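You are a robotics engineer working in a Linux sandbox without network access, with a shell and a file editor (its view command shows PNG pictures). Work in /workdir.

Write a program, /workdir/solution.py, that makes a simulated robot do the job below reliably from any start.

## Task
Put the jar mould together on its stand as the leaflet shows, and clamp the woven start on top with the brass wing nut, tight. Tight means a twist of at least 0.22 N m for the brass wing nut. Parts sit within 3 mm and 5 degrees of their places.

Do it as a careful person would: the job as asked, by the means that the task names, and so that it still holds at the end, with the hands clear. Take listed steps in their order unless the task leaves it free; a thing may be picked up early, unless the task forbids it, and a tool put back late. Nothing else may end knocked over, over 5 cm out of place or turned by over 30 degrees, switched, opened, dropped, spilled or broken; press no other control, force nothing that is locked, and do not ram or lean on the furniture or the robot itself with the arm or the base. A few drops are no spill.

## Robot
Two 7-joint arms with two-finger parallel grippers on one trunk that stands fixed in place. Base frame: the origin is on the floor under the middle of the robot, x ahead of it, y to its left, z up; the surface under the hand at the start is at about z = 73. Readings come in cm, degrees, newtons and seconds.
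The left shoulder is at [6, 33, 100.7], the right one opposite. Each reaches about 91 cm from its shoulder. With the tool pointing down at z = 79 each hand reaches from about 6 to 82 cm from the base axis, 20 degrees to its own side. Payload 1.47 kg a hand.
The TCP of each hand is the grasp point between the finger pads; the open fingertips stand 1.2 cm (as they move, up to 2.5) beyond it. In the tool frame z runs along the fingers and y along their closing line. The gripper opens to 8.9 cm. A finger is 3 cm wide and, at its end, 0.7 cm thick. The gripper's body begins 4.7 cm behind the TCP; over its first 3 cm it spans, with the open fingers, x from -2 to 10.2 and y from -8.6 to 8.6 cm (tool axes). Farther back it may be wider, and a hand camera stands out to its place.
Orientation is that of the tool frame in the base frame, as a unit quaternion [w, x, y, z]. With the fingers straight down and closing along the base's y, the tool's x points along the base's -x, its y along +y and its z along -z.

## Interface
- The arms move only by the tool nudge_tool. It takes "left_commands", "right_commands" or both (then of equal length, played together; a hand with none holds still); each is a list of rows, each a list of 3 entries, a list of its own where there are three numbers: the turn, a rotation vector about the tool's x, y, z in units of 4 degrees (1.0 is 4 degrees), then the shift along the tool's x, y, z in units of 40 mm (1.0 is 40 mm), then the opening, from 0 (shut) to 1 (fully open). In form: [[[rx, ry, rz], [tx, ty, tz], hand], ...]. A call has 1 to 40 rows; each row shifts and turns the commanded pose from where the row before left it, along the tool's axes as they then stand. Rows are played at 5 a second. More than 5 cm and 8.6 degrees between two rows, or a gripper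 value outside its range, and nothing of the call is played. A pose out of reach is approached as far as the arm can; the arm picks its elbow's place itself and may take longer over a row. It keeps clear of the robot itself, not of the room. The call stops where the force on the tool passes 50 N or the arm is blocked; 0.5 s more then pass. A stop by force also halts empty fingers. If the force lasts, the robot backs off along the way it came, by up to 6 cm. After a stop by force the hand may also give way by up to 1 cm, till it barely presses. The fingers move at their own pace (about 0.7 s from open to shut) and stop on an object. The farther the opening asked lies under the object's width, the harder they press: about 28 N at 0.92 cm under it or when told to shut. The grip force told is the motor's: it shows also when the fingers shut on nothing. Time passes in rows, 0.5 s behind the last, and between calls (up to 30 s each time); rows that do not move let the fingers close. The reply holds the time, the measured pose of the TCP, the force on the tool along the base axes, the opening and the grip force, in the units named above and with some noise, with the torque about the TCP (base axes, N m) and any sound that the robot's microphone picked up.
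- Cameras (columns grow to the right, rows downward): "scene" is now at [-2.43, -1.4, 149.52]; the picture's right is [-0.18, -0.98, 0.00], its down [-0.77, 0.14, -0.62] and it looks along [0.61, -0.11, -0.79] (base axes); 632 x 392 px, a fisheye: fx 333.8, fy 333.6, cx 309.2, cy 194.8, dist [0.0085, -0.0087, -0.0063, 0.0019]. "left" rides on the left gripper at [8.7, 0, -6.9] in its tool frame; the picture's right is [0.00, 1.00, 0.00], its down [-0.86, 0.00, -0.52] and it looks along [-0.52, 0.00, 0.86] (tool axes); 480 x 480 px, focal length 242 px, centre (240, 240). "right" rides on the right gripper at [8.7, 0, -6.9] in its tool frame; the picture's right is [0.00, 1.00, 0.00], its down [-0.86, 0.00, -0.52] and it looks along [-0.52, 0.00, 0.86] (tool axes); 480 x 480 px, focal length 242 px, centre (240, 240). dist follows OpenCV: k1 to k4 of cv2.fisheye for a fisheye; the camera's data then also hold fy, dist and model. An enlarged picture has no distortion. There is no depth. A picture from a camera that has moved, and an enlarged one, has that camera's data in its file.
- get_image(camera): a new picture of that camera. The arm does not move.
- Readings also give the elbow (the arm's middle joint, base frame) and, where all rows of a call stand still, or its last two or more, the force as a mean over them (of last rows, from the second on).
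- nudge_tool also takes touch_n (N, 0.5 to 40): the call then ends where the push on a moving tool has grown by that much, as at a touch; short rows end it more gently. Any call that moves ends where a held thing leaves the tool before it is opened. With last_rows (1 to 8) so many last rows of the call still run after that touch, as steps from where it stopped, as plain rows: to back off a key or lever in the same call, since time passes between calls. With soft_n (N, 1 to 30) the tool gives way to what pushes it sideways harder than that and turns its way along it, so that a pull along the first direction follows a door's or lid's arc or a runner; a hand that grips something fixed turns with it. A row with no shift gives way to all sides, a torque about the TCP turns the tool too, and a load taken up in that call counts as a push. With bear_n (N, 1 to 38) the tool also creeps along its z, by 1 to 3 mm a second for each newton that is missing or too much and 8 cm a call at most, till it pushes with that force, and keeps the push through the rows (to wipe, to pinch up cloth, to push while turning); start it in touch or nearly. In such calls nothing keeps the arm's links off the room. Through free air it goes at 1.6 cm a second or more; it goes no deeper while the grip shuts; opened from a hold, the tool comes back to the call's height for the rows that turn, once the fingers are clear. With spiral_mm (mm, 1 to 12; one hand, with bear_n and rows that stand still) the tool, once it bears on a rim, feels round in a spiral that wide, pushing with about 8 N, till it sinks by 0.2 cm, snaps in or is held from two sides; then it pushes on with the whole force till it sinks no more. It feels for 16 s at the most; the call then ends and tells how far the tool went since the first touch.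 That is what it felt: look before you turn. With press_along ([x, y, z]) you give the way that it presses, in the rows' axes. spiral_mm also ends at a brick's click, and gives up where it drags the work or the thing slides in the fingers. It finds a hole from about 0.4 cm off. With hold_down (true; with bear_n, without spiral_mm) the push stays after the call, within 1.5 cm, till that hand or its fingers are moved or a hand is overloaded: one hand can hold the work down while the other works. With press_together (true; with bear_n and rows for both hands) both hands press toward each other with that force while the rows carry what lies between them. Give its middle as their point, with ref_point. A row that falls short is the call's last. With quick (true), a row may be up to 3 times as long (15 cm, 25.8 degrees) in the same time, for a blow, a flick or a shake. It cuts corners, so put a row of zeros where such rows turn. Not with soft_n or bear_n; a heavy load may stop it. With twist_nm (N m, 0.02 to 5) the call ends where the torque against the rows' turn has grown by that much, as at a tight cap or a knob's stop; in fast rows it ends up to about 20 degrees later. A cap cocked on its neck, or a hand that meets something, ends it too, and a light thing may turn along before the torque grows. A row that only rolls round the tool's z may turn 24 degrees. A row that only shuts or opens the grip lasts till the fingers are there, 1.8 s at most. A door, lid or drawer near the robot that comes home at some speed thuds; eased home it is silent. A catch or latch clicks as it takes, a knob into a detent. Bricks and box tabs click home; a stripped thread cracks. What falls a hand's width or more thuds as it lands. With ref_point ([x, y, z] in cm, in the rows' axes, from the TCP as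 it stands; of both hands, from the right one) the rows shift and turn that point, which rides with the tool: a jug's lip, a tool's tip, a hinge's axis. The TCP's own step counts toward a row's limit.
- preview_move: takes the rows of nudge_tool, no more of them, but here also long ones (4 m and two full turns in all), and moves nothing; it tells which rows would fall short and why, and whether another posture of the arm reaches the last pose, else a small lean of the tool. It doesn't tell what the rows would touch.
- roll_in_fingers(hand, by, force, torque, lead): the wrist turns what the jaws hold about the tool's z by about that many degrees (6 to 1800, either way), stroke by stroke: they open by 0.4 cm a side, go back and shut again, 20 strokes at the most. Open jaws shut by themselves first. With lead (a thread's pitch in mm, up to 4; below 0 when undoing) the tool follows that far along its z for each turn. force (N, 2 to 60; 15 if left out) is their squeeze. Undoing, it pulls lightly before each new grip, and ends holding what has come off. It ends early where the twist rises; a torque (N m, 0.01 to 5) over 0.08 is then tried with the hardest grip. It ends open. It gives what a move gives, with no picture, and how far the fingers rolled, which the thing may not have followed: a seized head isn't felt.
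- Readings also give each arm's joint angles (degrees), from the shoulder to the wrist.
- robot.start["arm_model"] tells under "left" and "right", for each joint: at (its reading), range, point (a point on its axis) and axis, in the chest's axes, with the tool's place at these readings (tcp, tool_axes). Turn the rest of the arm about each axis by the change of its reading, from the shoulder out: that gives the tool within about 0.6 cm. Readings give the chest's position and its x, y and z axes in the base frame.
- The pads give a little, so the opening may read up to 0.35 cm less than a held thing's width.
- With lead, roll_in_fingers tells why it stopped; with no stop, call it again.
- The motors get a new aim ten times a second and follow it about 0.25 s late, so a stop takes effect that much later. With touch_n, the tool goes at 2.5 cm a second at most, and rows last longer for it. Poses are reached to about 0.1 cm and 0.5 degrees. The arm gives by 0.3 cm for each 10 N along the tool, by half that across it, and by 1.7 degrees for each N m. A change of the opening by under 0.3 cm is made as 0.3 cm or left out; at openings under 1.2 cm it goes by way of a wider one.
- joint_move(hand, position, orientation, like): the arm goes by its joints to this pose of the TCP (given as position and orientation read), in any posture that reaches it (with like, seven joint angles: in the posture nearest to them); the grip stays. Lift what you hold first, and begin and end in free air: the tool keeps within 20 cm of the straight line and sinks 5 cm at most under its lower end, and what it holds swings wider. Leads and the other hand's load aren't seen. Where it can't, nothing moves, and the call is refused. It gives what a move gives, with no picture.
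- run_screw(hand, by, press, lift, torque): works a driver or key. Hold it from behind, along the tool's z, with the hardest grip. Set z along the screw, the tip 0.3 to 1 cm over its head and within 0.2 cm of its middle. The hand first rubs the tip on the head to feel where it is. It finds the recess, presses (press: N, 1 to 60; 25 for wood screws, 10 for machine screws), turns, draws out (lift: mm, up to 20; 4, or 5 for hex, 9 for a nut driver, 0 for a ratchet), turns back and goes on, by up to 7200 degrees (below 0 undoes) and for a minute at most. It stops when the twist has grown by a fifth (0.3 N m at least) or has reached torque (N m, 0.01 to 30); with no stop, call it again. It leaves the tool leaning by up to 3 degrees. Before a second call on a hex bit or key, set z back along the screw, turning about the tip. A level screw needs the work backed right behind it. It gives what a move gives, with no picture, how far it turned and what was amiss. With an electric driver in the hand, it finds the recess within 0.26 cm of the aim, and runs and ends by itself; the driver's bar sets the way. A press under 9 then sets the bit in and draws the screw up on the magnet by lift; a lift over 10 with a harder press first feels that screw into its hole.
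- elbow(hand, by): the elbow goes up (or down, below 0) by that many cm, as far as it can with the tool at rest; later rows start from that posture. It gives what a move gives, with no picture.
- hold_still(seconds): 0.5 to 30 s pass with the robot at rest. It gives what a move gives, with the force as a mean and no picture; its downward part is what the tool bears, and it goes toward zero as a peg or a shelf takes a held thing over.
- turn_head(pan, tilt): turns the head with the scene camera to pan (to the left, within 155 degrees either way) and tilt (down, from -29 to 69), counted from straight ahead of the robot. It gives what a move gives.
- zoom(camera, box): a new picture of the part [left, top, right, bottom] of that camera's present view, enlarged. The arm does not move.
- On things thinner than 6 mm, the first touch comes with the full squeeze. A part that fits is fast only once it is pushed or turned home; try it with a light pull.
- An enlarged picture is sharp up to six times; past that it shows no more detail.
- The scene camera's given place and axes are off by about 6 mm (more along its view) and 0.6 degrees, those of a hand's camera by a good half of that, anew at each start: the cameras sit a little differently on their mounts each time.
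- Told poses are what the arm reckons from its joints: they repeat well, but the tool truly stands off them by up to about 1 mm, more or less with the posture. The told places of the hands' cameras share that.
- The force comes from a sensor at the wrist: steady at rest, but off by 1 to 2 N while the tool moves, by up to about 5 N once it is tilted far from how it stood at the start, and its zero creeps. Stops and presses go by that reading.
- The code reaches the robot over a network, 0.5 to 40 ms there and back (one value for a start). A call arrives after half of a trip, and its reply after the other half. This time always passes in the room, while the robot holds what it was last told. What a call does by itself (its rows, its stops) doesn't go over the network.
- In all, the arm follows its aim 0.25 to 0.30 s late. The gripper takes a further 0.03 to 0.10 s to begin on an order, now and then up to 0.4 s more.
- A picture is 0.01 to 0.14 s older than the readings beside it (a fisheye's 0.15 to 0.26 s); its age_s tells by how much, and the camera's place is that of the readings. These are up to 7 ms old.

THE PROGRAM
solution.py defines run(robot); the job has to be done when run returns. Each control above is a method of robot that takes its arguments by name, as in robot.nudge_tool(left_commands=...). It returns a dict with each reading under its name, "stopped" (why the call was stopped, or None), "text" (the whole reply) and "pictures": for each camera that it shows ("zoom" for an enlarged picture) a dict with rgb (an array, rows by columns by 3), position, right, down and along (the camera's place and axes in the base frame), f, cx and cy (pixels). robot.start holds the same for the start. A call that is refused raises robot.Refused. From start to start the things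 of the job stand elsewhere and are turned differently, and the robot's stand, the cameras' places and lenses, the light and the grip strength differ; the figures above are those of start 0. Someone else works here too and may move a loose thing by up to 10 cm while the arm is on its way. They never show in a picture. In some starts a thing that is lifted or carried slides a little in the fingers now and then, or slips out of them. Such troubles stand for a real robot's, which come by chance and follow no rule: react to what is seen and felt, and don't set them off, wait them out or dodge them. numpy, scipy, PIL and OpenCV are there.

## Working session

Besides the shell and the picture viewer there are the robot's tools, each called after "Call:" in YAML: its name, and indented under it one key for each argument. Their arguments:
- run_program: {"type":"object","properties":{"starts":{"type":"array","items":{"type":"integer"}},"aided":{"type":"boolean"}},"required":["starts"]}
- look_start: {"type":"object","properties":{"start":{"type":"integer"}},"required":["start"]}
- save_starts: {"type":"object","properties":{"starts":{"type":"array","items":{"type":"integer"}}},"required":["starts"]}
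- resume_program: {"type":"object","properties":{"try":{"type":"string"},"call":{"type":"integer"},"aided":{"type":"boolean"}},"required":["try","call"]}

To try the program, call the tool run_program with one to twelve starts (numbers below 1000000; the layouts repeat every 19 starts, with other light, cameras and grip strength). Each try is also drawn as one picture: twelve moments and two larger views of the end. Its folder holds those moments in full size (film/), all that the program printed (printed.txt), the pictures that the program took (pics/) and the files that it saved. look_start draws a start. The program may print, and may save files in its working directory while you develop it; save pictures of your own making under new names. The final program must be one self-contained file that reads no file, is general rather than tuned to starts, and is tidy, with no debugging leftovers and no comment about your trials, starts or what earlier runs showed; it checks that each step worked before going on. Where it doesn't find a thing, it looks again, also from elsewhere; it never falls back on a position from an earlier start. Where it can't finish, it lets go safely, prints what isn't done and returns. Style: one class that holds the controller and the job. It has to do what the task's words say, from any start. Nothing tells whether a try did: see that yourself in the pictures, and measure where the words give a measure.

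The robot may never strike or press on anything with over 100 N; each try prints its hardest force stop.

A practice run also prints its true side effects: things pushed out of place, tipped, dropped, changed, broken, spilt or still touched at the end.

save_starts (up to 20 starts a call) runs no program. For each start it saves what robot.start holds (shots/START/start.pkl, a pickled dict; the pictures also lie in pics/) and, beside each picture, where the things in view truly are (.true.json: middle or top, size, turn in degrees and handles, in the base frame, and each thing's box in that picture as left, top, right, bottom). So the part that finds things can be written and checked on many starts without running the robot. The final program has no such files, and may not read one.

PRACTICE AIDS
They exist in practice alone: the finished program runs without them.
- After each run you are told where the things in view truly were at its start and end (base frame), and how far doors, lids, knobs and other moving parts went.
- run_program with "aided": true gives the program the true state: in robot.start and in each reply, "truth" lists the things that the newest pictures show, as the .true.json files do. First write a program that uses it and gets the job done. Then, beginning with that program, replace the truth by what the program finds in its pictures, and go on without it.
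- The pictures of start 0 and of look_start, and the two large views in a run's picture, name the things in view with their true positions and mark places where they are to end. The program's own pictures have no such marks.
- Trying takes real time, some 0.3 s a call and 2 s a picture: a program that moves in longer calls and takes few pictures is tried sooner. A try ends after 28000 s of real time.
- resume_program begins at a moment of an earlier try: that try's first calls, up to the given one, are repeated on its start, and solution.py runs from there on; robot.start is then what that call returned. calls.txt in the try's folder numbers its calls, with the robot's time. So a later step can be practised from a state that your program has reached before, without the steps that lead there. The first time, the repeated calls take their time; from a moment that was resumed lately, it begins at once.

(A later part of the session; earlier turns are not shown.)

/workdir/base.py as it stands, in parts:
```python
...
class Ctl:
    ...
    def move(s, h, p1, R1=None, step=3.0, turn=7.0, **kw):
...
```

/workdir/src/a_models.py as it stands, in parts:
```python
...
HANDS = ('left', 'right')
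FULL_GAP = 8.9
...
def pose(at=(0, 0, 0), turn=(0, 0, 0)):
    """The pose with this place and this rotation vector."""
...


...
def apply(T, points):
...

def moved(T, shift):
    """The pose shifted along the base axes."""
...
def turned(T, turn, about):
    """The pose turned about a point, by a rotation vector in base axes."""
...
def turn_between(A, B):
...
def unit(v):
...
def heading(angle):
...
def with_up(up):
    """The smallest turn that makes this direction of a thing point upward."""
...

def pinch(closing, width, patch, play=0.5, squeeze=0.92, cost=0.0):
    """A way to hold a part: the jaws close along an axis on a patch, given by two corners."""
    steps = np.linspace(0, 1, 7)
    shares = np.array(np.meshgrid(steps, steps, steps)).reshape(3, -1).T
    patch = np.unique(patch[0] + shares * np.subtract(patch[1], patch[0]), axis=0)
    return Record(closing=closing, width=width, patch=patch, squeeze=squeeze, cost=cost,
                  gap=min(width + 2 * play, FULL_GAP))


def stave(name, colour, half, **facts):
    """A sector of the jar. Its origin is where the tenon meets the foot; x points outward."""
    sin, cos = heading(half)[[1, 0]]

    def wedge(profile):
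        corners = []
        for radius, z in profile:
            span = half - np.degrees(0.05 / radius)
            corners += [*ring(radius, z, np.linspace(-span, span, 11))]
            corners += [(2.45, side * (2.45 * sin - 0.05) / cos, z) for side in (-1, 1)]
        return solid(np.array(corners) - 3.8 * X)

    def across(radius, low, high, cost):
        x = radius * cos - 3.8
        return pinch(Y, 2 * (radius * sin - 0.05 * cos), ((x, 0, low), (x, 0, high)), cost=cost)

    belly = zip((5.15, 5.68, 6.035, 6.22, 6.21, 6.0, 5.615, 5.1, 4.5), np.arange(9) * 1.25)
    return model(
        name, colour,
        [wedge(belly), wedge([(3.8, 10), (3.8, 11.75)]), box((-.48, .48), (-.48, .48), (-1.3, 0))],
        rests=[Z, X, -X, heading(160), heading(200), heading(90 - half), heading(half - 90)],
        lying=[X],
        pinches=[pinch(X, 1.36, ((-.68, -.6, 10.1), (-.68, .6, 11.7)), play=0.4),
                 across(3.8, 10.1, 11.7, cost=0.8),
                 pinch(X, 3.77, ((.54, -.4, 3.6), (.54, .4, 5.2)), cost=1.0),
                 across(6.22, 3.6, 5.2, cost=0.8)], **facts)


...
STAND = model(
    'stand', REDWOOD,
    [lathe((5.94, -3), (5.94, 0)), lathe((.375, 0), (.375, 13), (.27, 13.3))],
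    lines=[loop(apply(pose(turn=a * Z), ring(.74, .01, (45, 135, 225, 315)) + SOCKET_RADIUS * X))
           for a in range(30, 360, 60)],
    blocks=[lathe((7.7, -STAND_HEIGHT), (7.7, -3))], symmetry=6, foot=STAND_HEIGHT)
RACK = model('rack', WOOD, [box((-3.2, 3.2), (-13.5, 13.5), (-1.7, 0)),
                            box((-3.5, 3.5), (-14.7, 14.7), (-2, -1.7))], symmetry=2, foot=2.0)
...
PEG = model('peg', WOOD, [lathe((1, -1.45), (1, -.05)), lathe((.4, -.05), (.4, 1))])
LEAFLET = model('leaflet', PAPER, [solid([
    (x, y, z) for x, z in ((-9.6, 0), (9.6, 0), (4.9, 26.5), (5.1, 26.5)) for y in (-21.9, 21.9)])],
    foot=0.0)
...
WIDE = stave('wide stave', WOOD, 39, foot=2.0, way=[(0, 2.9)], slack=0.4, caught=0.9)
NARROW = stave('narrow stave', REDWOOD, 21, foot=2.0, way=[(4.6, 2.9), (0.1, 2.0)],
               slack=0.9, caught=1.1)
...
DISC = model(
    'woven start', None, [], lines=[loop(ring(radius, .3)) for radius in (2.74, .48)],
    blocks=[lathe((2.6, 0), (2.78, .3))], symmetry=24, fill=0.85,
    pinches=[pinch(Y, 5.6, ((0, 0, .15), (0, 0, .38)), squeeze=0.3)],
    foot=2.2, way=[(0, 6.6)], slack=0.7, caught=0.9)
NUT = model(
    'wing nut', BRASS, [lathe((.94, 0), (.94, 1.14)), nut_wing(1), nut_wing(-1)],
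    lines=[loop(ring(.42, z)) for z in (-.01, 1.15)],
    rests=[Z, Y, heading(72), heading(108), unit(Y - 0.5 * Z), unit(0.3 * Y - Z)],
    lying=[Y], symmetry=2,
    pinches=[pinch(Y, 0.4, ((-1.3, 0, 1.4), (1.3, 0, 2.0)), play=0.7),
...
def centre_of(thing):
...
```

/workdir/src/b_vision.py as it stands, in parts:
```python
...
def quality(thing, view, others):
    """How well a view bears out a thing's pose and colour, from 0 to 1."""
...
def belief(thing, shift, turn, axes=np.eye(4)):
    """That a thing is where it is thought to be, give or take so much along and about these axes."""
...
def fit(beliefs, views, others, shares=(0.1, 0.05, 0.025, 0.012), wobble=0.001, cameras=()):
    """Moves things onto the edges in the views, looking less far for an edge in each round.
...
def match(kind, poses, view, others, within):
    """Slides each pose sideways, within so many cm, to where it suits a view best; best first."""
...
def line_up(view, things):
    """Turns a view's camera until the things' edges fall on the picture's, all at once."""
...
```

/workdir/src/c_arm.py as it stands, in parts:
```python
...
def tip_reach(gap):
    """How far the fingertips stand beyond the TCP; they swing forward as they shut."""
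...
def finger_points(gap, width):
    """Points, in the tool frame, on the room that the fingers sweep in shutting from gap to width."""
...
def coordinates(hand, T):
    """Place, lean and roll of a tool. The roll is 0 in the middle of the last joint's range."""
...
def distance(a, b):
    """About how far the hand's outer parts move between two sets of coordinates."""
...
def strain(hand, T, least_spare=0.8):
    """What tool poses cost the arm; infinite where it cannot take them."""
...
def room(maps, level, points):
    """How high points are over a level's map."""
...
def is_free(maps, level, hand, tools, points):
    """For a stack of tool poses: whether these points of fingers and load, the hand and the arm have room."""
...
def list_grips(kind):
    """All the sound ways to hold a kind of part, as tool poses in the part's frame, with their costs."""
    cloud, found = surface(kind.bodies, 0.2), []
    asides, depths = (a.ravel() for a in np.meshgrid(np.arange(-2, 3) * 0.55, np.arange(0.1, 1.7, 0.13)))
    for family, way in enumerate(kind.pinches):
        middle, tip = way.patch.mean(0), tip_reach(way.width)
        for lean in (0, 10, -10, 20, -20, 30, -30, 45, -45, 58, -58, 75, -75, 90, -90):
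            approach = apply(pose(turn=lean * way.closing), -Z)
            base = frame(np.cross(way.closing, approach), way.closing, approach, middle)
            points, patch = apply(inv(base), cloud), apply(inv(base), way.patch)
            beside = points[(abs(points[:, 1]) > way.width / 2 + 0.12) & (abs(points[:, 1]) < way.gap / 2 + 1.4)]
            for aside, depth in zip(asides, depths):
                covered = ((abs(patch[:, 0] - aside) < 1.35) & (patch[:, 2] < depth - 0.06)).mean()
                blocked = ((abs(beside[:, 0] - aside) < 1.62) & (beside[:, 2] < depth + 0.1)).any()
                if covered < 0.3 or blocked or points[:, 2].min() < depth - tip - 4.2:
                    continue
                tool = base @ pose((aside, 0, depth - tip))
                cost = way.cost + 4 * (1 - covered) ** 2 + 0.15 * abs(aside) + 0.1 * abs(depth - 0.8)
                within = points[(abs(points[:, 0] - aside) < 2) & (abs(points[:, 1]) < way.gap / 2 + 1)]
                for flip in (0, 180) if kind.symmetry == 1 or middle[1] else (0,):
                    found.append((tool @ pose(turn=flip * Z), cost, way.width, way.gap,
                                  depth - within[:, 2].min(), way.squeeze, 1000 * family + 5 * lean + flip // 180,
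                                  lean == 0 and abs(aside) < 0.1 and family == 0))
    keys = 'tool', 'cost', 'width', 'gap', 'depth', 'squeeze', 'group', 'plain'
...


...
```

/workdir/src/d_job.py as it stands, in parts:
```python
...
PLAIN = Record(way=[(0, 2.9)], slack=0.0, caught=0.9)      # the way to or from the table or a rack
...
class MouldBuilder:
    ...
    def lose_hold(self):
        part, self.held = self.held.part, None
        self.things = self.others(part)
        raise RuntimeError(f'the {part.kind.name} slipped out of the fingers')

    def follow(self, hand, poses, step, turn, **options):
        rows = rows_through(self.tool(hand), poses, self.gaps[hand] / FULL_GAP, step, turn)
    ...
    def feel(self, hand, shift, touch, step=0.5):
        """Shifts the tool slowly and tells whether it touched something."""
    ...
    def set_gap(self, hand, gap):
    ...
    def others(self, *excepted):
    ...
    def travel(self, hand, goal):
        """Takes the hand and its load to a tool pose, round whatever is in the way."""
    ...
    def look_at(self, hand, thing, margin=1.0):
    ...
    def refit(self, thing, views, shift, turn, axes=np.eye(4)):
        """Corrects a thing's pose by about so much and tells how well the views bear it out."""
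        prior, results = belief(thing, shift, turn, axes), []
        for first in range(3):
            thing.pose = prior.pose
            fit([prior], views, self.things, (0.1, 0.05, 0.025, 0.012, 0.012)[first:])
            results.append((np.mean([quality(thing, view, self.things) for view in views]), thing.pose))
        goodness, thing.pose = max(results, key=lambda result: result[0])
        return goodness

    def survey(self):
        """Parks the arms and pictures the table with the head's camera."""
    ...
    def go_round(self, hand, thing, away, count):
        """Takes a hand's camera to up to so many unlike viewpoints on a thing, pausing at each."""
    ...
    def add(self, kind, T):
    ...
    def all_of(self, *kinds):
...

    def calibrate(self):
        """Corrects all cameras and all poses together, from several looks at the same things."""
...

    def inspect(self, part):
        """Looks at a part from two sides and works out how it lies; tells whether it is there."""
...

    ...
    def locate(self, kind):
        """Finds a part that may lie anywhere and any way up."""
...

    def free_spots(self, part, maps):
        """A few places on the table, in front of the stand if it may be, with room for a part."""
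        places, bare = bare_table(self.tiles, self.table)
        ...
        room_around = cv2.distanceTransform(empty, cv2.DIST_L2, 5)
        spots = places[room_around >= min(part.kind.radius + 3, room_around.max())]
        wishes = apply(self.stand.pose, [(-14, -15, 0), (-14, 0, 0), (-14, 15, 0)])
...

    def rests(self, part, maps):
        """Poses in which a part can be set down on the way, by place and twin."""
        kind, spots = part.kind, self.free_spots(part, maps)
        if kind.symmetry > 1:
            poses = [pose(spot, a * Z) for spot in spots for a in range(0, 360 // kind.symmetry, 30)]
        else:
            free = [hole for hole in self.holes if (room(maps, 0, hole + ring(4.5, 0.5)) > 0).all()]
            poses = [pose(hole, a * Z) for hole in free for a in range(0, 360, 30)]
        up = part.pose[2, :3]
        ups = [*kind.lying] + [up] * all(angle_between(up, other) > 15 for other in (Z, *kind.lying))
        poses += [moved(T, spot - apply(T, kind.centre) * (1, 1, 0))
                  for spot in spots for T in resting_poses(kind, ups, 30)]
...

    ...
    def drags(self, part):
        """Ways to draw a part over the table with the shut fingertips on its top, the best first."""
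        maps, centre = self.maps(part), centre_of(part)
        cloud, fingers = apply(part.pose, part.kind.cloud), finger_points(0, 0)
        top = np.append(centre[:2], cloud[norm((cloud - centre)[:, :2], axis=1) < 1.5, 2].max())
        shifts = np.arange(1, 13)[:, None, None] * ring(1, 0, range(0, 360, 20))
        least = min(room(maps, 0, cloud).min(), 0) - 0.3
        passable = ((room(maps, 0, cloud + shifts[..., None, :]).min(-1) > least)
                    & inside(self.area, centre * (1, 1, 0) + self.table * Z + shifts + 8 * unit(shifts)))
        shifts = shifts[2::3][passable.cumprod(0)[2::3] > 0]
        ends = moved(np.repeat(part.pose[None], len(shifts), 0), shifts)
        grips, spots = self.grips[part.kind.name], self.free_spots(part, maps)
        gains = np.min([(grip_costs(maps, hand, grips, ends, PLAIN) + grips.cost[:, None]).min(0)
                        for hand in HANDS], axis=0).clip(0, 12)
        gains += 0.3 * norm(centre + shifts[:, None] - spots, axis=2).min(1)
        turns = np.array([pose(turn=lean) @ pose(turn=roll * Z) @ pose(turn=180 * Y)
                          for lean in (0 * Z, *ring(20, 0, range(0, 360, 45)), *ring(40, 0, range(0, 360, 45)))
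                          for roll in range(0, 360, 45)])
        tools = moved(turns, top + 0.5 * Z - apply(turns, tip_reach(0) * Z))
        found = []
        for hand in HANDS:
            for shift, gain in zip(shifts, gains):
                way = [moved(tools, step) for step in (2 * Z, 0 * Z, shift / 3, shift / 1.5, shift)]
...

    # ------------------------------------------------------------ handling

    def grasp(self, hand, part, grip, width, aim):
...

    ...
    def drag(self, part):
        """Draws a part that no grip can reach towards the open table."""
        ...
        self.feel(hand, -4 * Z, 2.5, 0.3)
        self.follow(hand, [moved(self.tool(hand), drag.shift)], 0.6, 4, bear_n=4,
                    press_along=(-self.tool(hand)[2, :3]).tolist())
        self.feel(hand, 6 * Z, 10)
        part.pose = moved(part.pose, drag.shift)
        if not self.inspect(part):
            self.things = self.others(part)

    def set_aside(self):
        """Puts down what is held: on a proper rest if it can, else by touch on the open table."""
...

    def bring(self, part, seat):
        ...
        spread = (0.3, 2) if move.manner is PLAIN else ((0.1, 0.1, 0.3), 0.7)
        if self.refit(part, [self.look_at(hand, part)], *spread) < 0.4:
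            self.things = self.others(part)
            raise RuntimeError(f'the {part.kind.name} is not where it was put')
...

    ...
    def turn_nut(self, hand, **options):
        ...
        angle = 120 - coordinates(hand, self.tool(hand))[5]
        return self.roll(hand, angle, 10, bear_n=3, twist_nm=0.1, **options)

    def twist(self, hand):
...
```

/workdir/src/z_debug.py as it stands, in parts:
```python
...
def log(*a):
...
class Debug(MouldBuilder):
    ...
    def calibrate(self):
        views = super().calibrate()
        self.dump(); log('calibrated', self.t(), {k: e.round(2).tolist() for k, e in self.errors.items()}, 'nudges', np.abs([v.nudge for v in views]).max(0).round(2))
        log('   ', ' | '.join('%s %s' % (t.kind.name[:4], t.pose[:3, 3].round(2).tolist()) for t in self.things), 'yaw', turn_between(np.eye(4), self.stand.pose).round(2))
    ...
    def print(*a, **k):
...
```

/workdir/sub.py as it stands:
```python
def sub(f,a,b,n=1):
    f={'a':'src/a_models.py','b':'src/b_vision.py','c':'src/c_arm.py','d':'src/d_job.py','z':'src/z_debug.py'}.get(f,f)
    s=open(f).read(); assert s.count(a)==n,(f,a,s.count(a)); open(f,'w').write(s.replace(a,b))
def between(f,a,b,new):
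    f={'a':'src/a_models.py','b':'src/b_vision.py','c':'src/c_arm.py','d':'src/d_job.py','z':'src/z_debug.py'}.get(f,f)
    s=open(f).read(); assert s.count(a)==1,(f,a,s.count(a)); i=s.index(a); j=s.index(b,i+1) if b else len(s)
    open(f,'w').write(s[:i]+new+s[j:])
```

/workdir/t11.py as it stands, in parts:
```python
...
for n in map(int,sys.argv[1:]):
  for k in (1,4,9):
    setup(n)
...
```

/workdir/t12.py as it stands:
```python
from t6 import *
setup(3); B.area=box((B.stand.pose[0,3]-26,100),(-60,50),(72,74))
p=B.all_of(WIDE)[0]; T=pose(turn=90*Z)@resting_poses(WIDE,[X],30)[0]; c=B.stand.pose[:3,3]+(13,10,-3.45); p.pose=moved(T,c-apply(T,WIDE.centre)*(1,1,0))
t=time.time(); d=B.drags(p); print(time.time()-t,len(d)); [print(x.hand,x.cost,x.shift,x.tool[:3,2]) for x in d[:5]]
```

View /workdir/v/a.png

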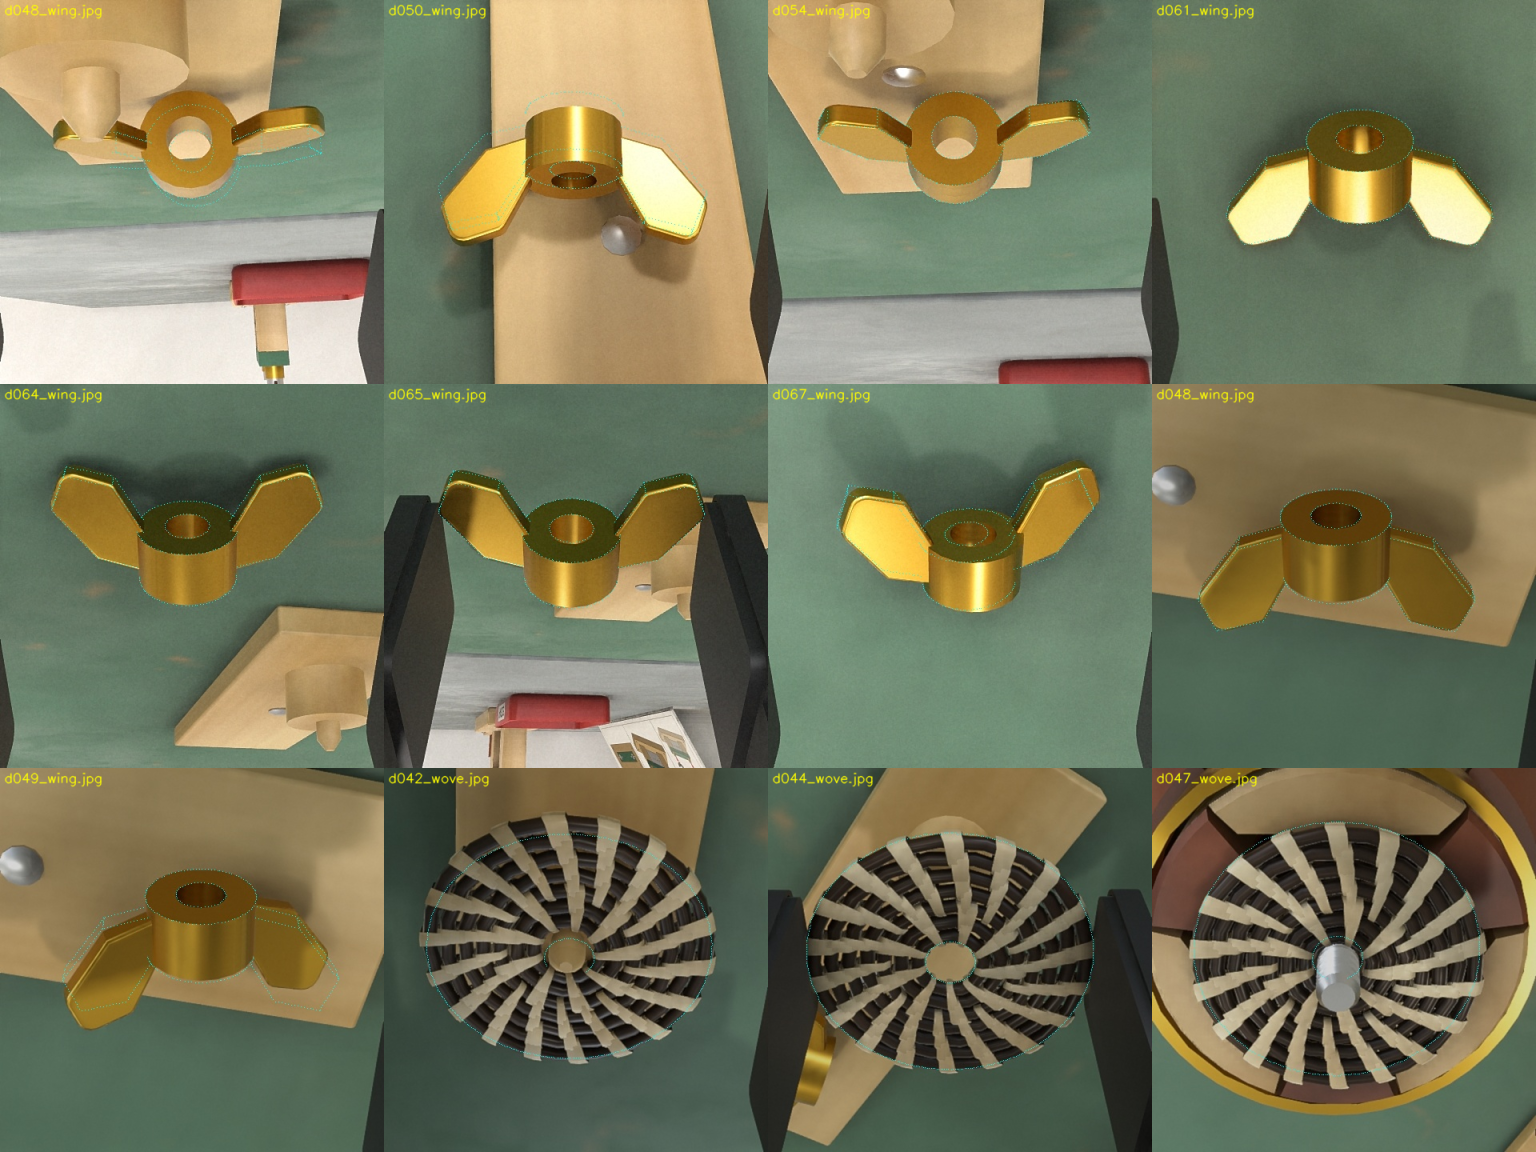

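```bash
cd /workdir && export OMP_NUM_THREADS=1 OPENBLAS_NUM_THREADS=1 && python3 - <<'E'
from sub import *
# pinches
between('a',"def pinch(","def stave(",'''def pinch(closing, width, points, play=0.5, squeeze=0.92, cost=0.0, all_needed=False):
    """A way to hold a part: the jaws close along an axis on these points, or on many of them."""
    return Record(closing=closing, width=width, points=np.array(points), squeeze=squeeze, cost=cost,
                  gap=min(width + 2 * play, FULL_GAP), all_needed=all_needed)


def patch(one, other):
    """Points that fill the box between two corners."""
    shares = np.array(np.meshgrid(*[np.linspace(0, 1, 7)] * 3)).reshape(3, -1).T
    return np.unique(one + shares * np.subtract(other, one), axis=0)


''')
import re
s=open('src/a_models.py').read()
s,n=re.subn(r"(pinch\([XY], [^\n]*?, )\(\(([^()]*)\), \(([^()]*)\)\)",r"\1patch((\2), (\3))",s); print(n)
open('src/a_models.py','w').write(s)
sub('a',"""             pinch(X, 4.9, patch((0, -.15, 1.5), (0, .15, 1.7)), squeeze=0.4, cost=0.5)],""",
"""             *(pinch(heading(a), 4.9 * heading(a)[0] + .3 * abs(heading(a)[1]),
                     [(-2.45, 0, 1.62), (2.45, 0, 1.62)], squeeze=0.4, cost=0.5, all_needed=True)
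               for a in (0, -9, 9, -18, 18))],""")
sub('a',"    lying=[Y], symmetry=2,","    lying=[heading(72)], symmetry=2,")
sub('a',"patch((0, 0, .15), (0, 0, .38))","patch((0, 0, 0), (0, 0, .3))")
sub('c',"middle, tip = way.patch.mean(0), tip_reach(way.width)","middle, tip = way.points.mean(0), tip_reach(way.width)")
sub('c',"points, patch = apply(inv(base), cloud), apply(inv(base), way.patch)","points, contacts = apply(inv(base), cloud), apply(inv(base), way.points)")
sub('c',"                covered = ((abs(patch[:, 0] - aside) < 1.35) & (patch[:, 2] < depth - 0.06)).mean()\n",
"""                inward = np.minimum(1.45 - abs(contacts[:, 0] - aside), depth - contacts[:, 2])
                covered = (np.min if way.all_needed else np.mean)((0.3 + 1.6 * inward).clip(0, 1))
""")
# refit with a coarse start
between('d',"        prior, results = belief(thing, shift, turn, axes), []","        goodness, thing.pose = max(",'''        prior, results = belief(thing, shift, turn, axes), []
        slid = match(thing.kind, [thing.pose], views[0], self.others(thing), 2 * np.max(shift))
        shares = 0.1, 0.05, 0.025, 0.012, 0.012
        for thing.pose, first in [(prior.pose, 0), (prior.pose, 2)] + [(T, 1) for _, T in slid]:
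            fit([prior], views, self.things, shares[first:])
            results.append((np.mean([quality(thing, view, self.things) for view in views]), thing.pose))
''')
# touch calibration
between('d',"    def calibrate(self):","    def inspect(self, part):",'''    def feel_table(self, hand):
        """Measures the table's height with the shut fingertips."""
        maps = self.maps()
        tools = np.array([pose(spot + (tip_reach(0) + 1.5) * Z, roll * Z) @ pose(turn=180 * Y)
                          for spot in self.free_spots(4, maps) for roll in range(0, 360, 30)])
        costs = strain(hand, tools, 2.0) + distance(coordinates(hand, tools),
                                                    coordinates(hand, self.tool(hand))) / 40
        costs += 9 * ~is_free(maps, 1, hand, tools, finger_points(0, 0))
        self.set_gap(hand, 0)
        self.travel(hand, tools[costs.argmin()])
        if not self.feel(hand, -3 * Z, 2.5, 0.2):
            raise RuntimeError('the table is not felt where it is seen')
        self.table = self.tool(hand)[2, 3] - tip_reach(0) + 0.04
        self.feel(hand, 1.5 * Z, 10)

    def calibrate(self):
        """Corrects all cameras and all poses together, from several looks at the same things."""
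        views, known = list(self.tiles), self.others(*self.all_of(LEAFLET))
        for hand in HANDS:
            self.set_gap(hand, FULL_GAP)
            for _ in self.go_round(hand, self.stand, 33, 4):
                wide, close = (self.look_at(hand, self.stand, margin) for margin in (99, 1))
                line_up(wide, known)
                fixed = [belief(thing, 0.001, 0.001) for thing in known]
                fit(fixed, [wide], self.things, (0.2, 0.1, 0.05), wobble=2)
                close.nudge += wide.nudge
                views += [wide, close]
        cameras = {view.camera for view in views}
        self.level(known)
        fit([belief(thing, (3, 3, 0.3), (0.2, 0.2, 5)) for thing in known], views, self.things,
            (0.1, 0.07, 0.05, 0.025), 0.06, cameras)
        if min(quality(self.stand, view, self.things) for view in views[-1:len(self.tiles):-2]) < 0.4:
            raise RuntimeError('the looks at the stand do not agree')
        self.table = self.stand.pose[2, 3] - STAND.foot
        self.feel_table(hand)
        self.level(known)
        fit([belief(thing, (1, 1, 0.005), (0.1, 0.1, 5)) for thing in known], views, self.things,
            (0.05, 0.025, 0.012, 0.012), 0.06, cameras)
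        self.holes = [stave.pose[:3, 3] for stave in self.all_of(WIDE, NARROW)]
        for disc in self.all_of(DISC):
            self.add(PEG, pose(disc.pose[:3, 3]))
        return views

    def level(self, things):
        """Sets things upright at the heights at which the kit is laid out."""
        for thing in things:
            T = turned(thing.pose, turn_between(np.eye(4), with_up(thing.pose[:3, 2])), centre_of(thing))
            thing.pose = moved(T, (self.table + thing.kind.foot - T[2, 3]) * Z)

''')
sub('d','''    def free_spots(self, part, maps):
        """A few places on the table, in front of the stand if it may be, with room for a part."""''','''    def free_spots(self, radius, maps):
        """A few bare places on the table, in front of the stand if it may be."""''')
sub('d',"min(part.kind.radius + 3, room_around.max())","min(radius + 3, room_around.max())")
sub('d',"self.free_spots(part, maps)","self.free_spots(part.kind.radius, maps)",3)
sub('d',"""        if kind.symmetry > 1:
            poses = [pose(spot, a * Z) for spot in spots for a in range(0, 360 // kind.symmetry, 30)]
""","""        if kind.symmetry > 1:
            shelves = [apply(rack.pose, y * Y) for rack in self.all_of(RACK) for y in (-4.7, 4.7)]
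            poses = [pose(spot, a * Z) for spot in [*spots, *shelves * (kind is NUT)]
                     for a in range(0, 360 // kind.symmetry, 30)]
            if kind is NUT:
                poses += [self.stand.pose @ pose(2.15 * heading(a) + 12.05 * Z, (a + 90) * Z)
                          for a in range(0, 360, 30)]
""")
sub('d',"""        if self.refit(part, [self.look_at(hand, part)], *spread) < 0.4:
""","""        goodness = self.refit(part, [self.look_at(hand, part)], *spread)
        if goodness < (0.7 if move.manner is PLAIN else 0.4) and not self.inspect(part):
""")
# drag: from behind or on top
between('d',"        top = np.append(centre[:2]","        shifts = np.arange(1, 13)","")
between('d',"        tools = moved(turns, top + 0.5","    # ------------------------------------------------------------ handling",'''        top = np.append(centre[:2], cloud[norm((cloud - centre)[:, :2], axis=1) < 1.5, 2].max())
        everything, found = self.maps(), []
        for shift, gain in zip(shifts, gains):
            behind = centre + unit(shift) * (((cloud - centre) @ unit(shift)).min() - 1.6)
            behind[2] -= room(maps, 0, behind)
            for tip, extra, cost in ((behind, unit(shift), gain), (top, 0 * Z, gain + 4)):
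                tools = moved(turns, tip + 0.6 * Z - apply(turns, tip_reach(0) * Z))
                for hand in HANDS:
                    costs = np.where(is_free(everything, 0, hand, tools, fingers), cost, np.inf)
                    for share in np.linspace(0, 1, 4):
                        T = moved(tools, share * (shift + extra))
                        costs += np.where(is_free(maps, 0, hand, T, fingers), strain(hand, T) / 4, np.inf)
                    if np.isfinite(costs).any():
                        found.append(Record(cost=costs.min(), hand=hand, shift=shift + extra,
                                            tool=moved(tools[costs.argmin()], 1.5 * Z)))
        return sorted(found, key=lambda drag: drag.cost)

''')
sub('d',"Ways to draw a part over the table with the shut fingertips on its top, the best first.","Ways to slide a part with the shut fingertips, behind it or on its top; the best first.")
sub('d',"""        part.pose = moved(part.pose, drag.shift)
        if not self.inspect(part):
            self.things = self.others(part)
""","""        self.things = self.others(part)
        self.survey()
        self.locate(part.kind)
""")
sub('d',"bear_n=4,\n","bear_n=3,\n")
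sub('z',"    def set_aside(self):","""    def grasp(self, hand, *a):
        try: super().grasp(hand, *a)
        except RuntimeError: log('     gap', self.gap(hand), self.state[hand + '_grip_force'], self.tool(hand)[:3, 3]); raise
    def set_aside(self):""")
sub('z',"'nudges',","'table %.2f' % self.table, 'nudges',")
E
grep -n "pinch(" src/a_models.py; sed -i 's/for k in (1,4,9)/for k in (9,)/' t11.py; (python3 t11.py 15 7 > v/p1.txt &  python3 t11.py 1 0 > v/p2.txt; wait); cat v/p1.txt v/p2.txt; python3 t12.py; python3 t6.py 0 1 7 9 15
```

```text
10
162:def pinch(closing, width, points, play=0.5, squeeze=0.92, cost=0.0, all_needed=False):
188:        return pinch(Y, 2 * (radius * sin - 0.05 * cos), patch((x, 0, low), (x, 0, high)), cost=cost)
196:        pinches=[pinch(X, 1.36, patch((-.68, -.6, 10.1), (-.68, .6, 11.7)), play=0.4),
198:                 pinch(X, 3.77, patch((.54, -.4, 3.6), (.54, .4, 5.2)), cost=1.0),
240:    pinches=[pinch(Y, 2.35, patch((0, 0, 9.9), (0, 0, 11.8)), play=0.6),
241:             pinch(Y, 4.7, patch((0, 0, 5), (0, 0, 7.5)), play=0.7, cost=1.0)],
250:    pinches=[pinch(Y, 8.27, patch((0, 0, .2), (0, 0, 1.5)), squeeze=0.6),
251:             pinch(Y, 0.55, patch((-.3, 3.87, .2), (.3, 3.87, 1.5)), play=0.6, cost=2.0)],
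256:    pinches=[pinch(Y, 5.6, patch((0, 0, 0), (0, 0, .3)), squeeze=0.3)],
263:    pinches=[pinch(Y, 0.4, patch((-1.3, 0, 1.4), (1.3, 0, 2.0)), play=0.7),
264:             *(pinch(heading(a), 4.9 * heading(a)[0] + .3 * abs(heading(a)[1]),
15 wing 1 l1290*=9.5 l1290*=9.5 r1290*=9.5 l710*=9.5
15 wing 2 r3550*=13.7 r3550*=13.7 r4450*=13.7 r3550*=13.7
15 wing 3 r4550*=13.7 l4550*=13.7 l4550*=13.7 l4550*=13.7
15 wing 4 r710*=13.3 l1450*=18.3 l710*=12.8 l550*=18.3
15 wing 5 NONE NONE NONE NONE
7 wing 1 r775*=9.3 r1290*=9.5 l775*=9.3 l775*=9.3
7 wing 2 l4450*=13.7 l4450*=13.7 l3550*=13.7 l3550*=13.7
7 wing 3 l5450*=13.7 l4550*=13.7 l4550*=13.7 l4550*=13.7
7 wing 4 r710*=12.4 r1450*=18.3 l710*=12.5 l710*=12.4
7 wing 5 NONE NONE NONE NONE
1 wing 1 r775*=10.0 l1290*=10.3 l775*=9.9 l775*=9.9
1 wing 2 l3550*=14.3 l4450*=14.3 l3550*=14.3 l3550*=14.3
1 wing 3 l5450*=14.3 l5450*=14.3 l4550*=14.3 l4550*=14.3
1 wing 4 r710*=12.9 l1450*=18.9 l710*=12.9 l710*=12.9
1 wing 5 NONE NONE NONE NONE
0 wing 1 r850*=9.4 l1290*=9.5 l710*=9.5 l775*=9.3
0 wing 2 r3550*=13.7 r3550*=13.7 r4450*=13.7 r3550*=13.7
0 wing 3 l5450*=13.7 l4550*=13.7 l4550*=13.7 l4550*=13.7
0 wing 4 r710*=12.4 l1450*=18.3 l710*=12.8 l550*=18.3
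0 wing 5 NONE NONE NONE NONE
0.30739879608154297 36
right 7.39262565895956 [-1.21553724  6.89365427  0.        ] [-2.71926215e-32 -1.22464680e-16 -1.00000000e+00]
left 7.783250658959034 [-1.21553724  6.89365427  0.        ] [ 4.47102182e-17 -3.42020143e-01 -9.39692621e-01]
right 8.627240001437736 [-0.69459271  3.93923101  0.        ] [-2.71926215e-32 -1.22464680e-16 -1.00000000e+00]
left 9.01786500143721 [-0.69459271  3.93923101  0.        ] [ 4.47102182e-17 -3.42020143e-01 -9.39692621e-01]
left 10.22471147312655 [-1.21553724 -6.89365427  0.        ] [ 8.65956056e-17  8.65956056e-17 -1.00000000e+00]
0 7 3 wid:l0=0.7 wid:l1=0.5 wid:l0=0.5 nar:r-49=1.8 nar:r-50=1.7 nar:r50=1.7 cor:r0=0.9 hoo:l0=0.8 wov:r0=0.8 win:r0=0.4
1 7 2 wid:l100=2.7 wid:l0*=6.3 wid:l-99=2.1 wid:l1050=1.2 nar:r-49=2.1 nar:r100=2.7 nar:r50=2.0 cor:r100=1.8 hoo:r0=1.1 wov:r50=1.0 win:r0=1.0
7 14 2 wid:r-50=1.0 wid:r-100=2.4 wid:l1100=2.0 nar:r-49=1.8 nar:r50=1.8 nar:r50=1.7 cor:r100=2.4 hoo:r50=1.2 wov:r0=0.8 win:r775*=9.3 win:r0=0.8
9 17 2 wid:r0=0.8 wid:r1=0.7 wid:l0=0.5 nar:r-49=1.8 nar:r-50=1.7 nar:r50=1.7 cor:r0=0.9 hoo:r0=0.8 wov:r0=0.8 win:r625*=10.6 win:r0=0.8
15 7 2 wid:l0=0.5 wid:l1=0.5 wid:l0=0.5 nar:r-49=1.8 nar:r-50=1.7 nar:r50=1.7 cor:l0=0.9 hoo:l0=0.8 wov:r0=0.8 win:r0=0.4
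```

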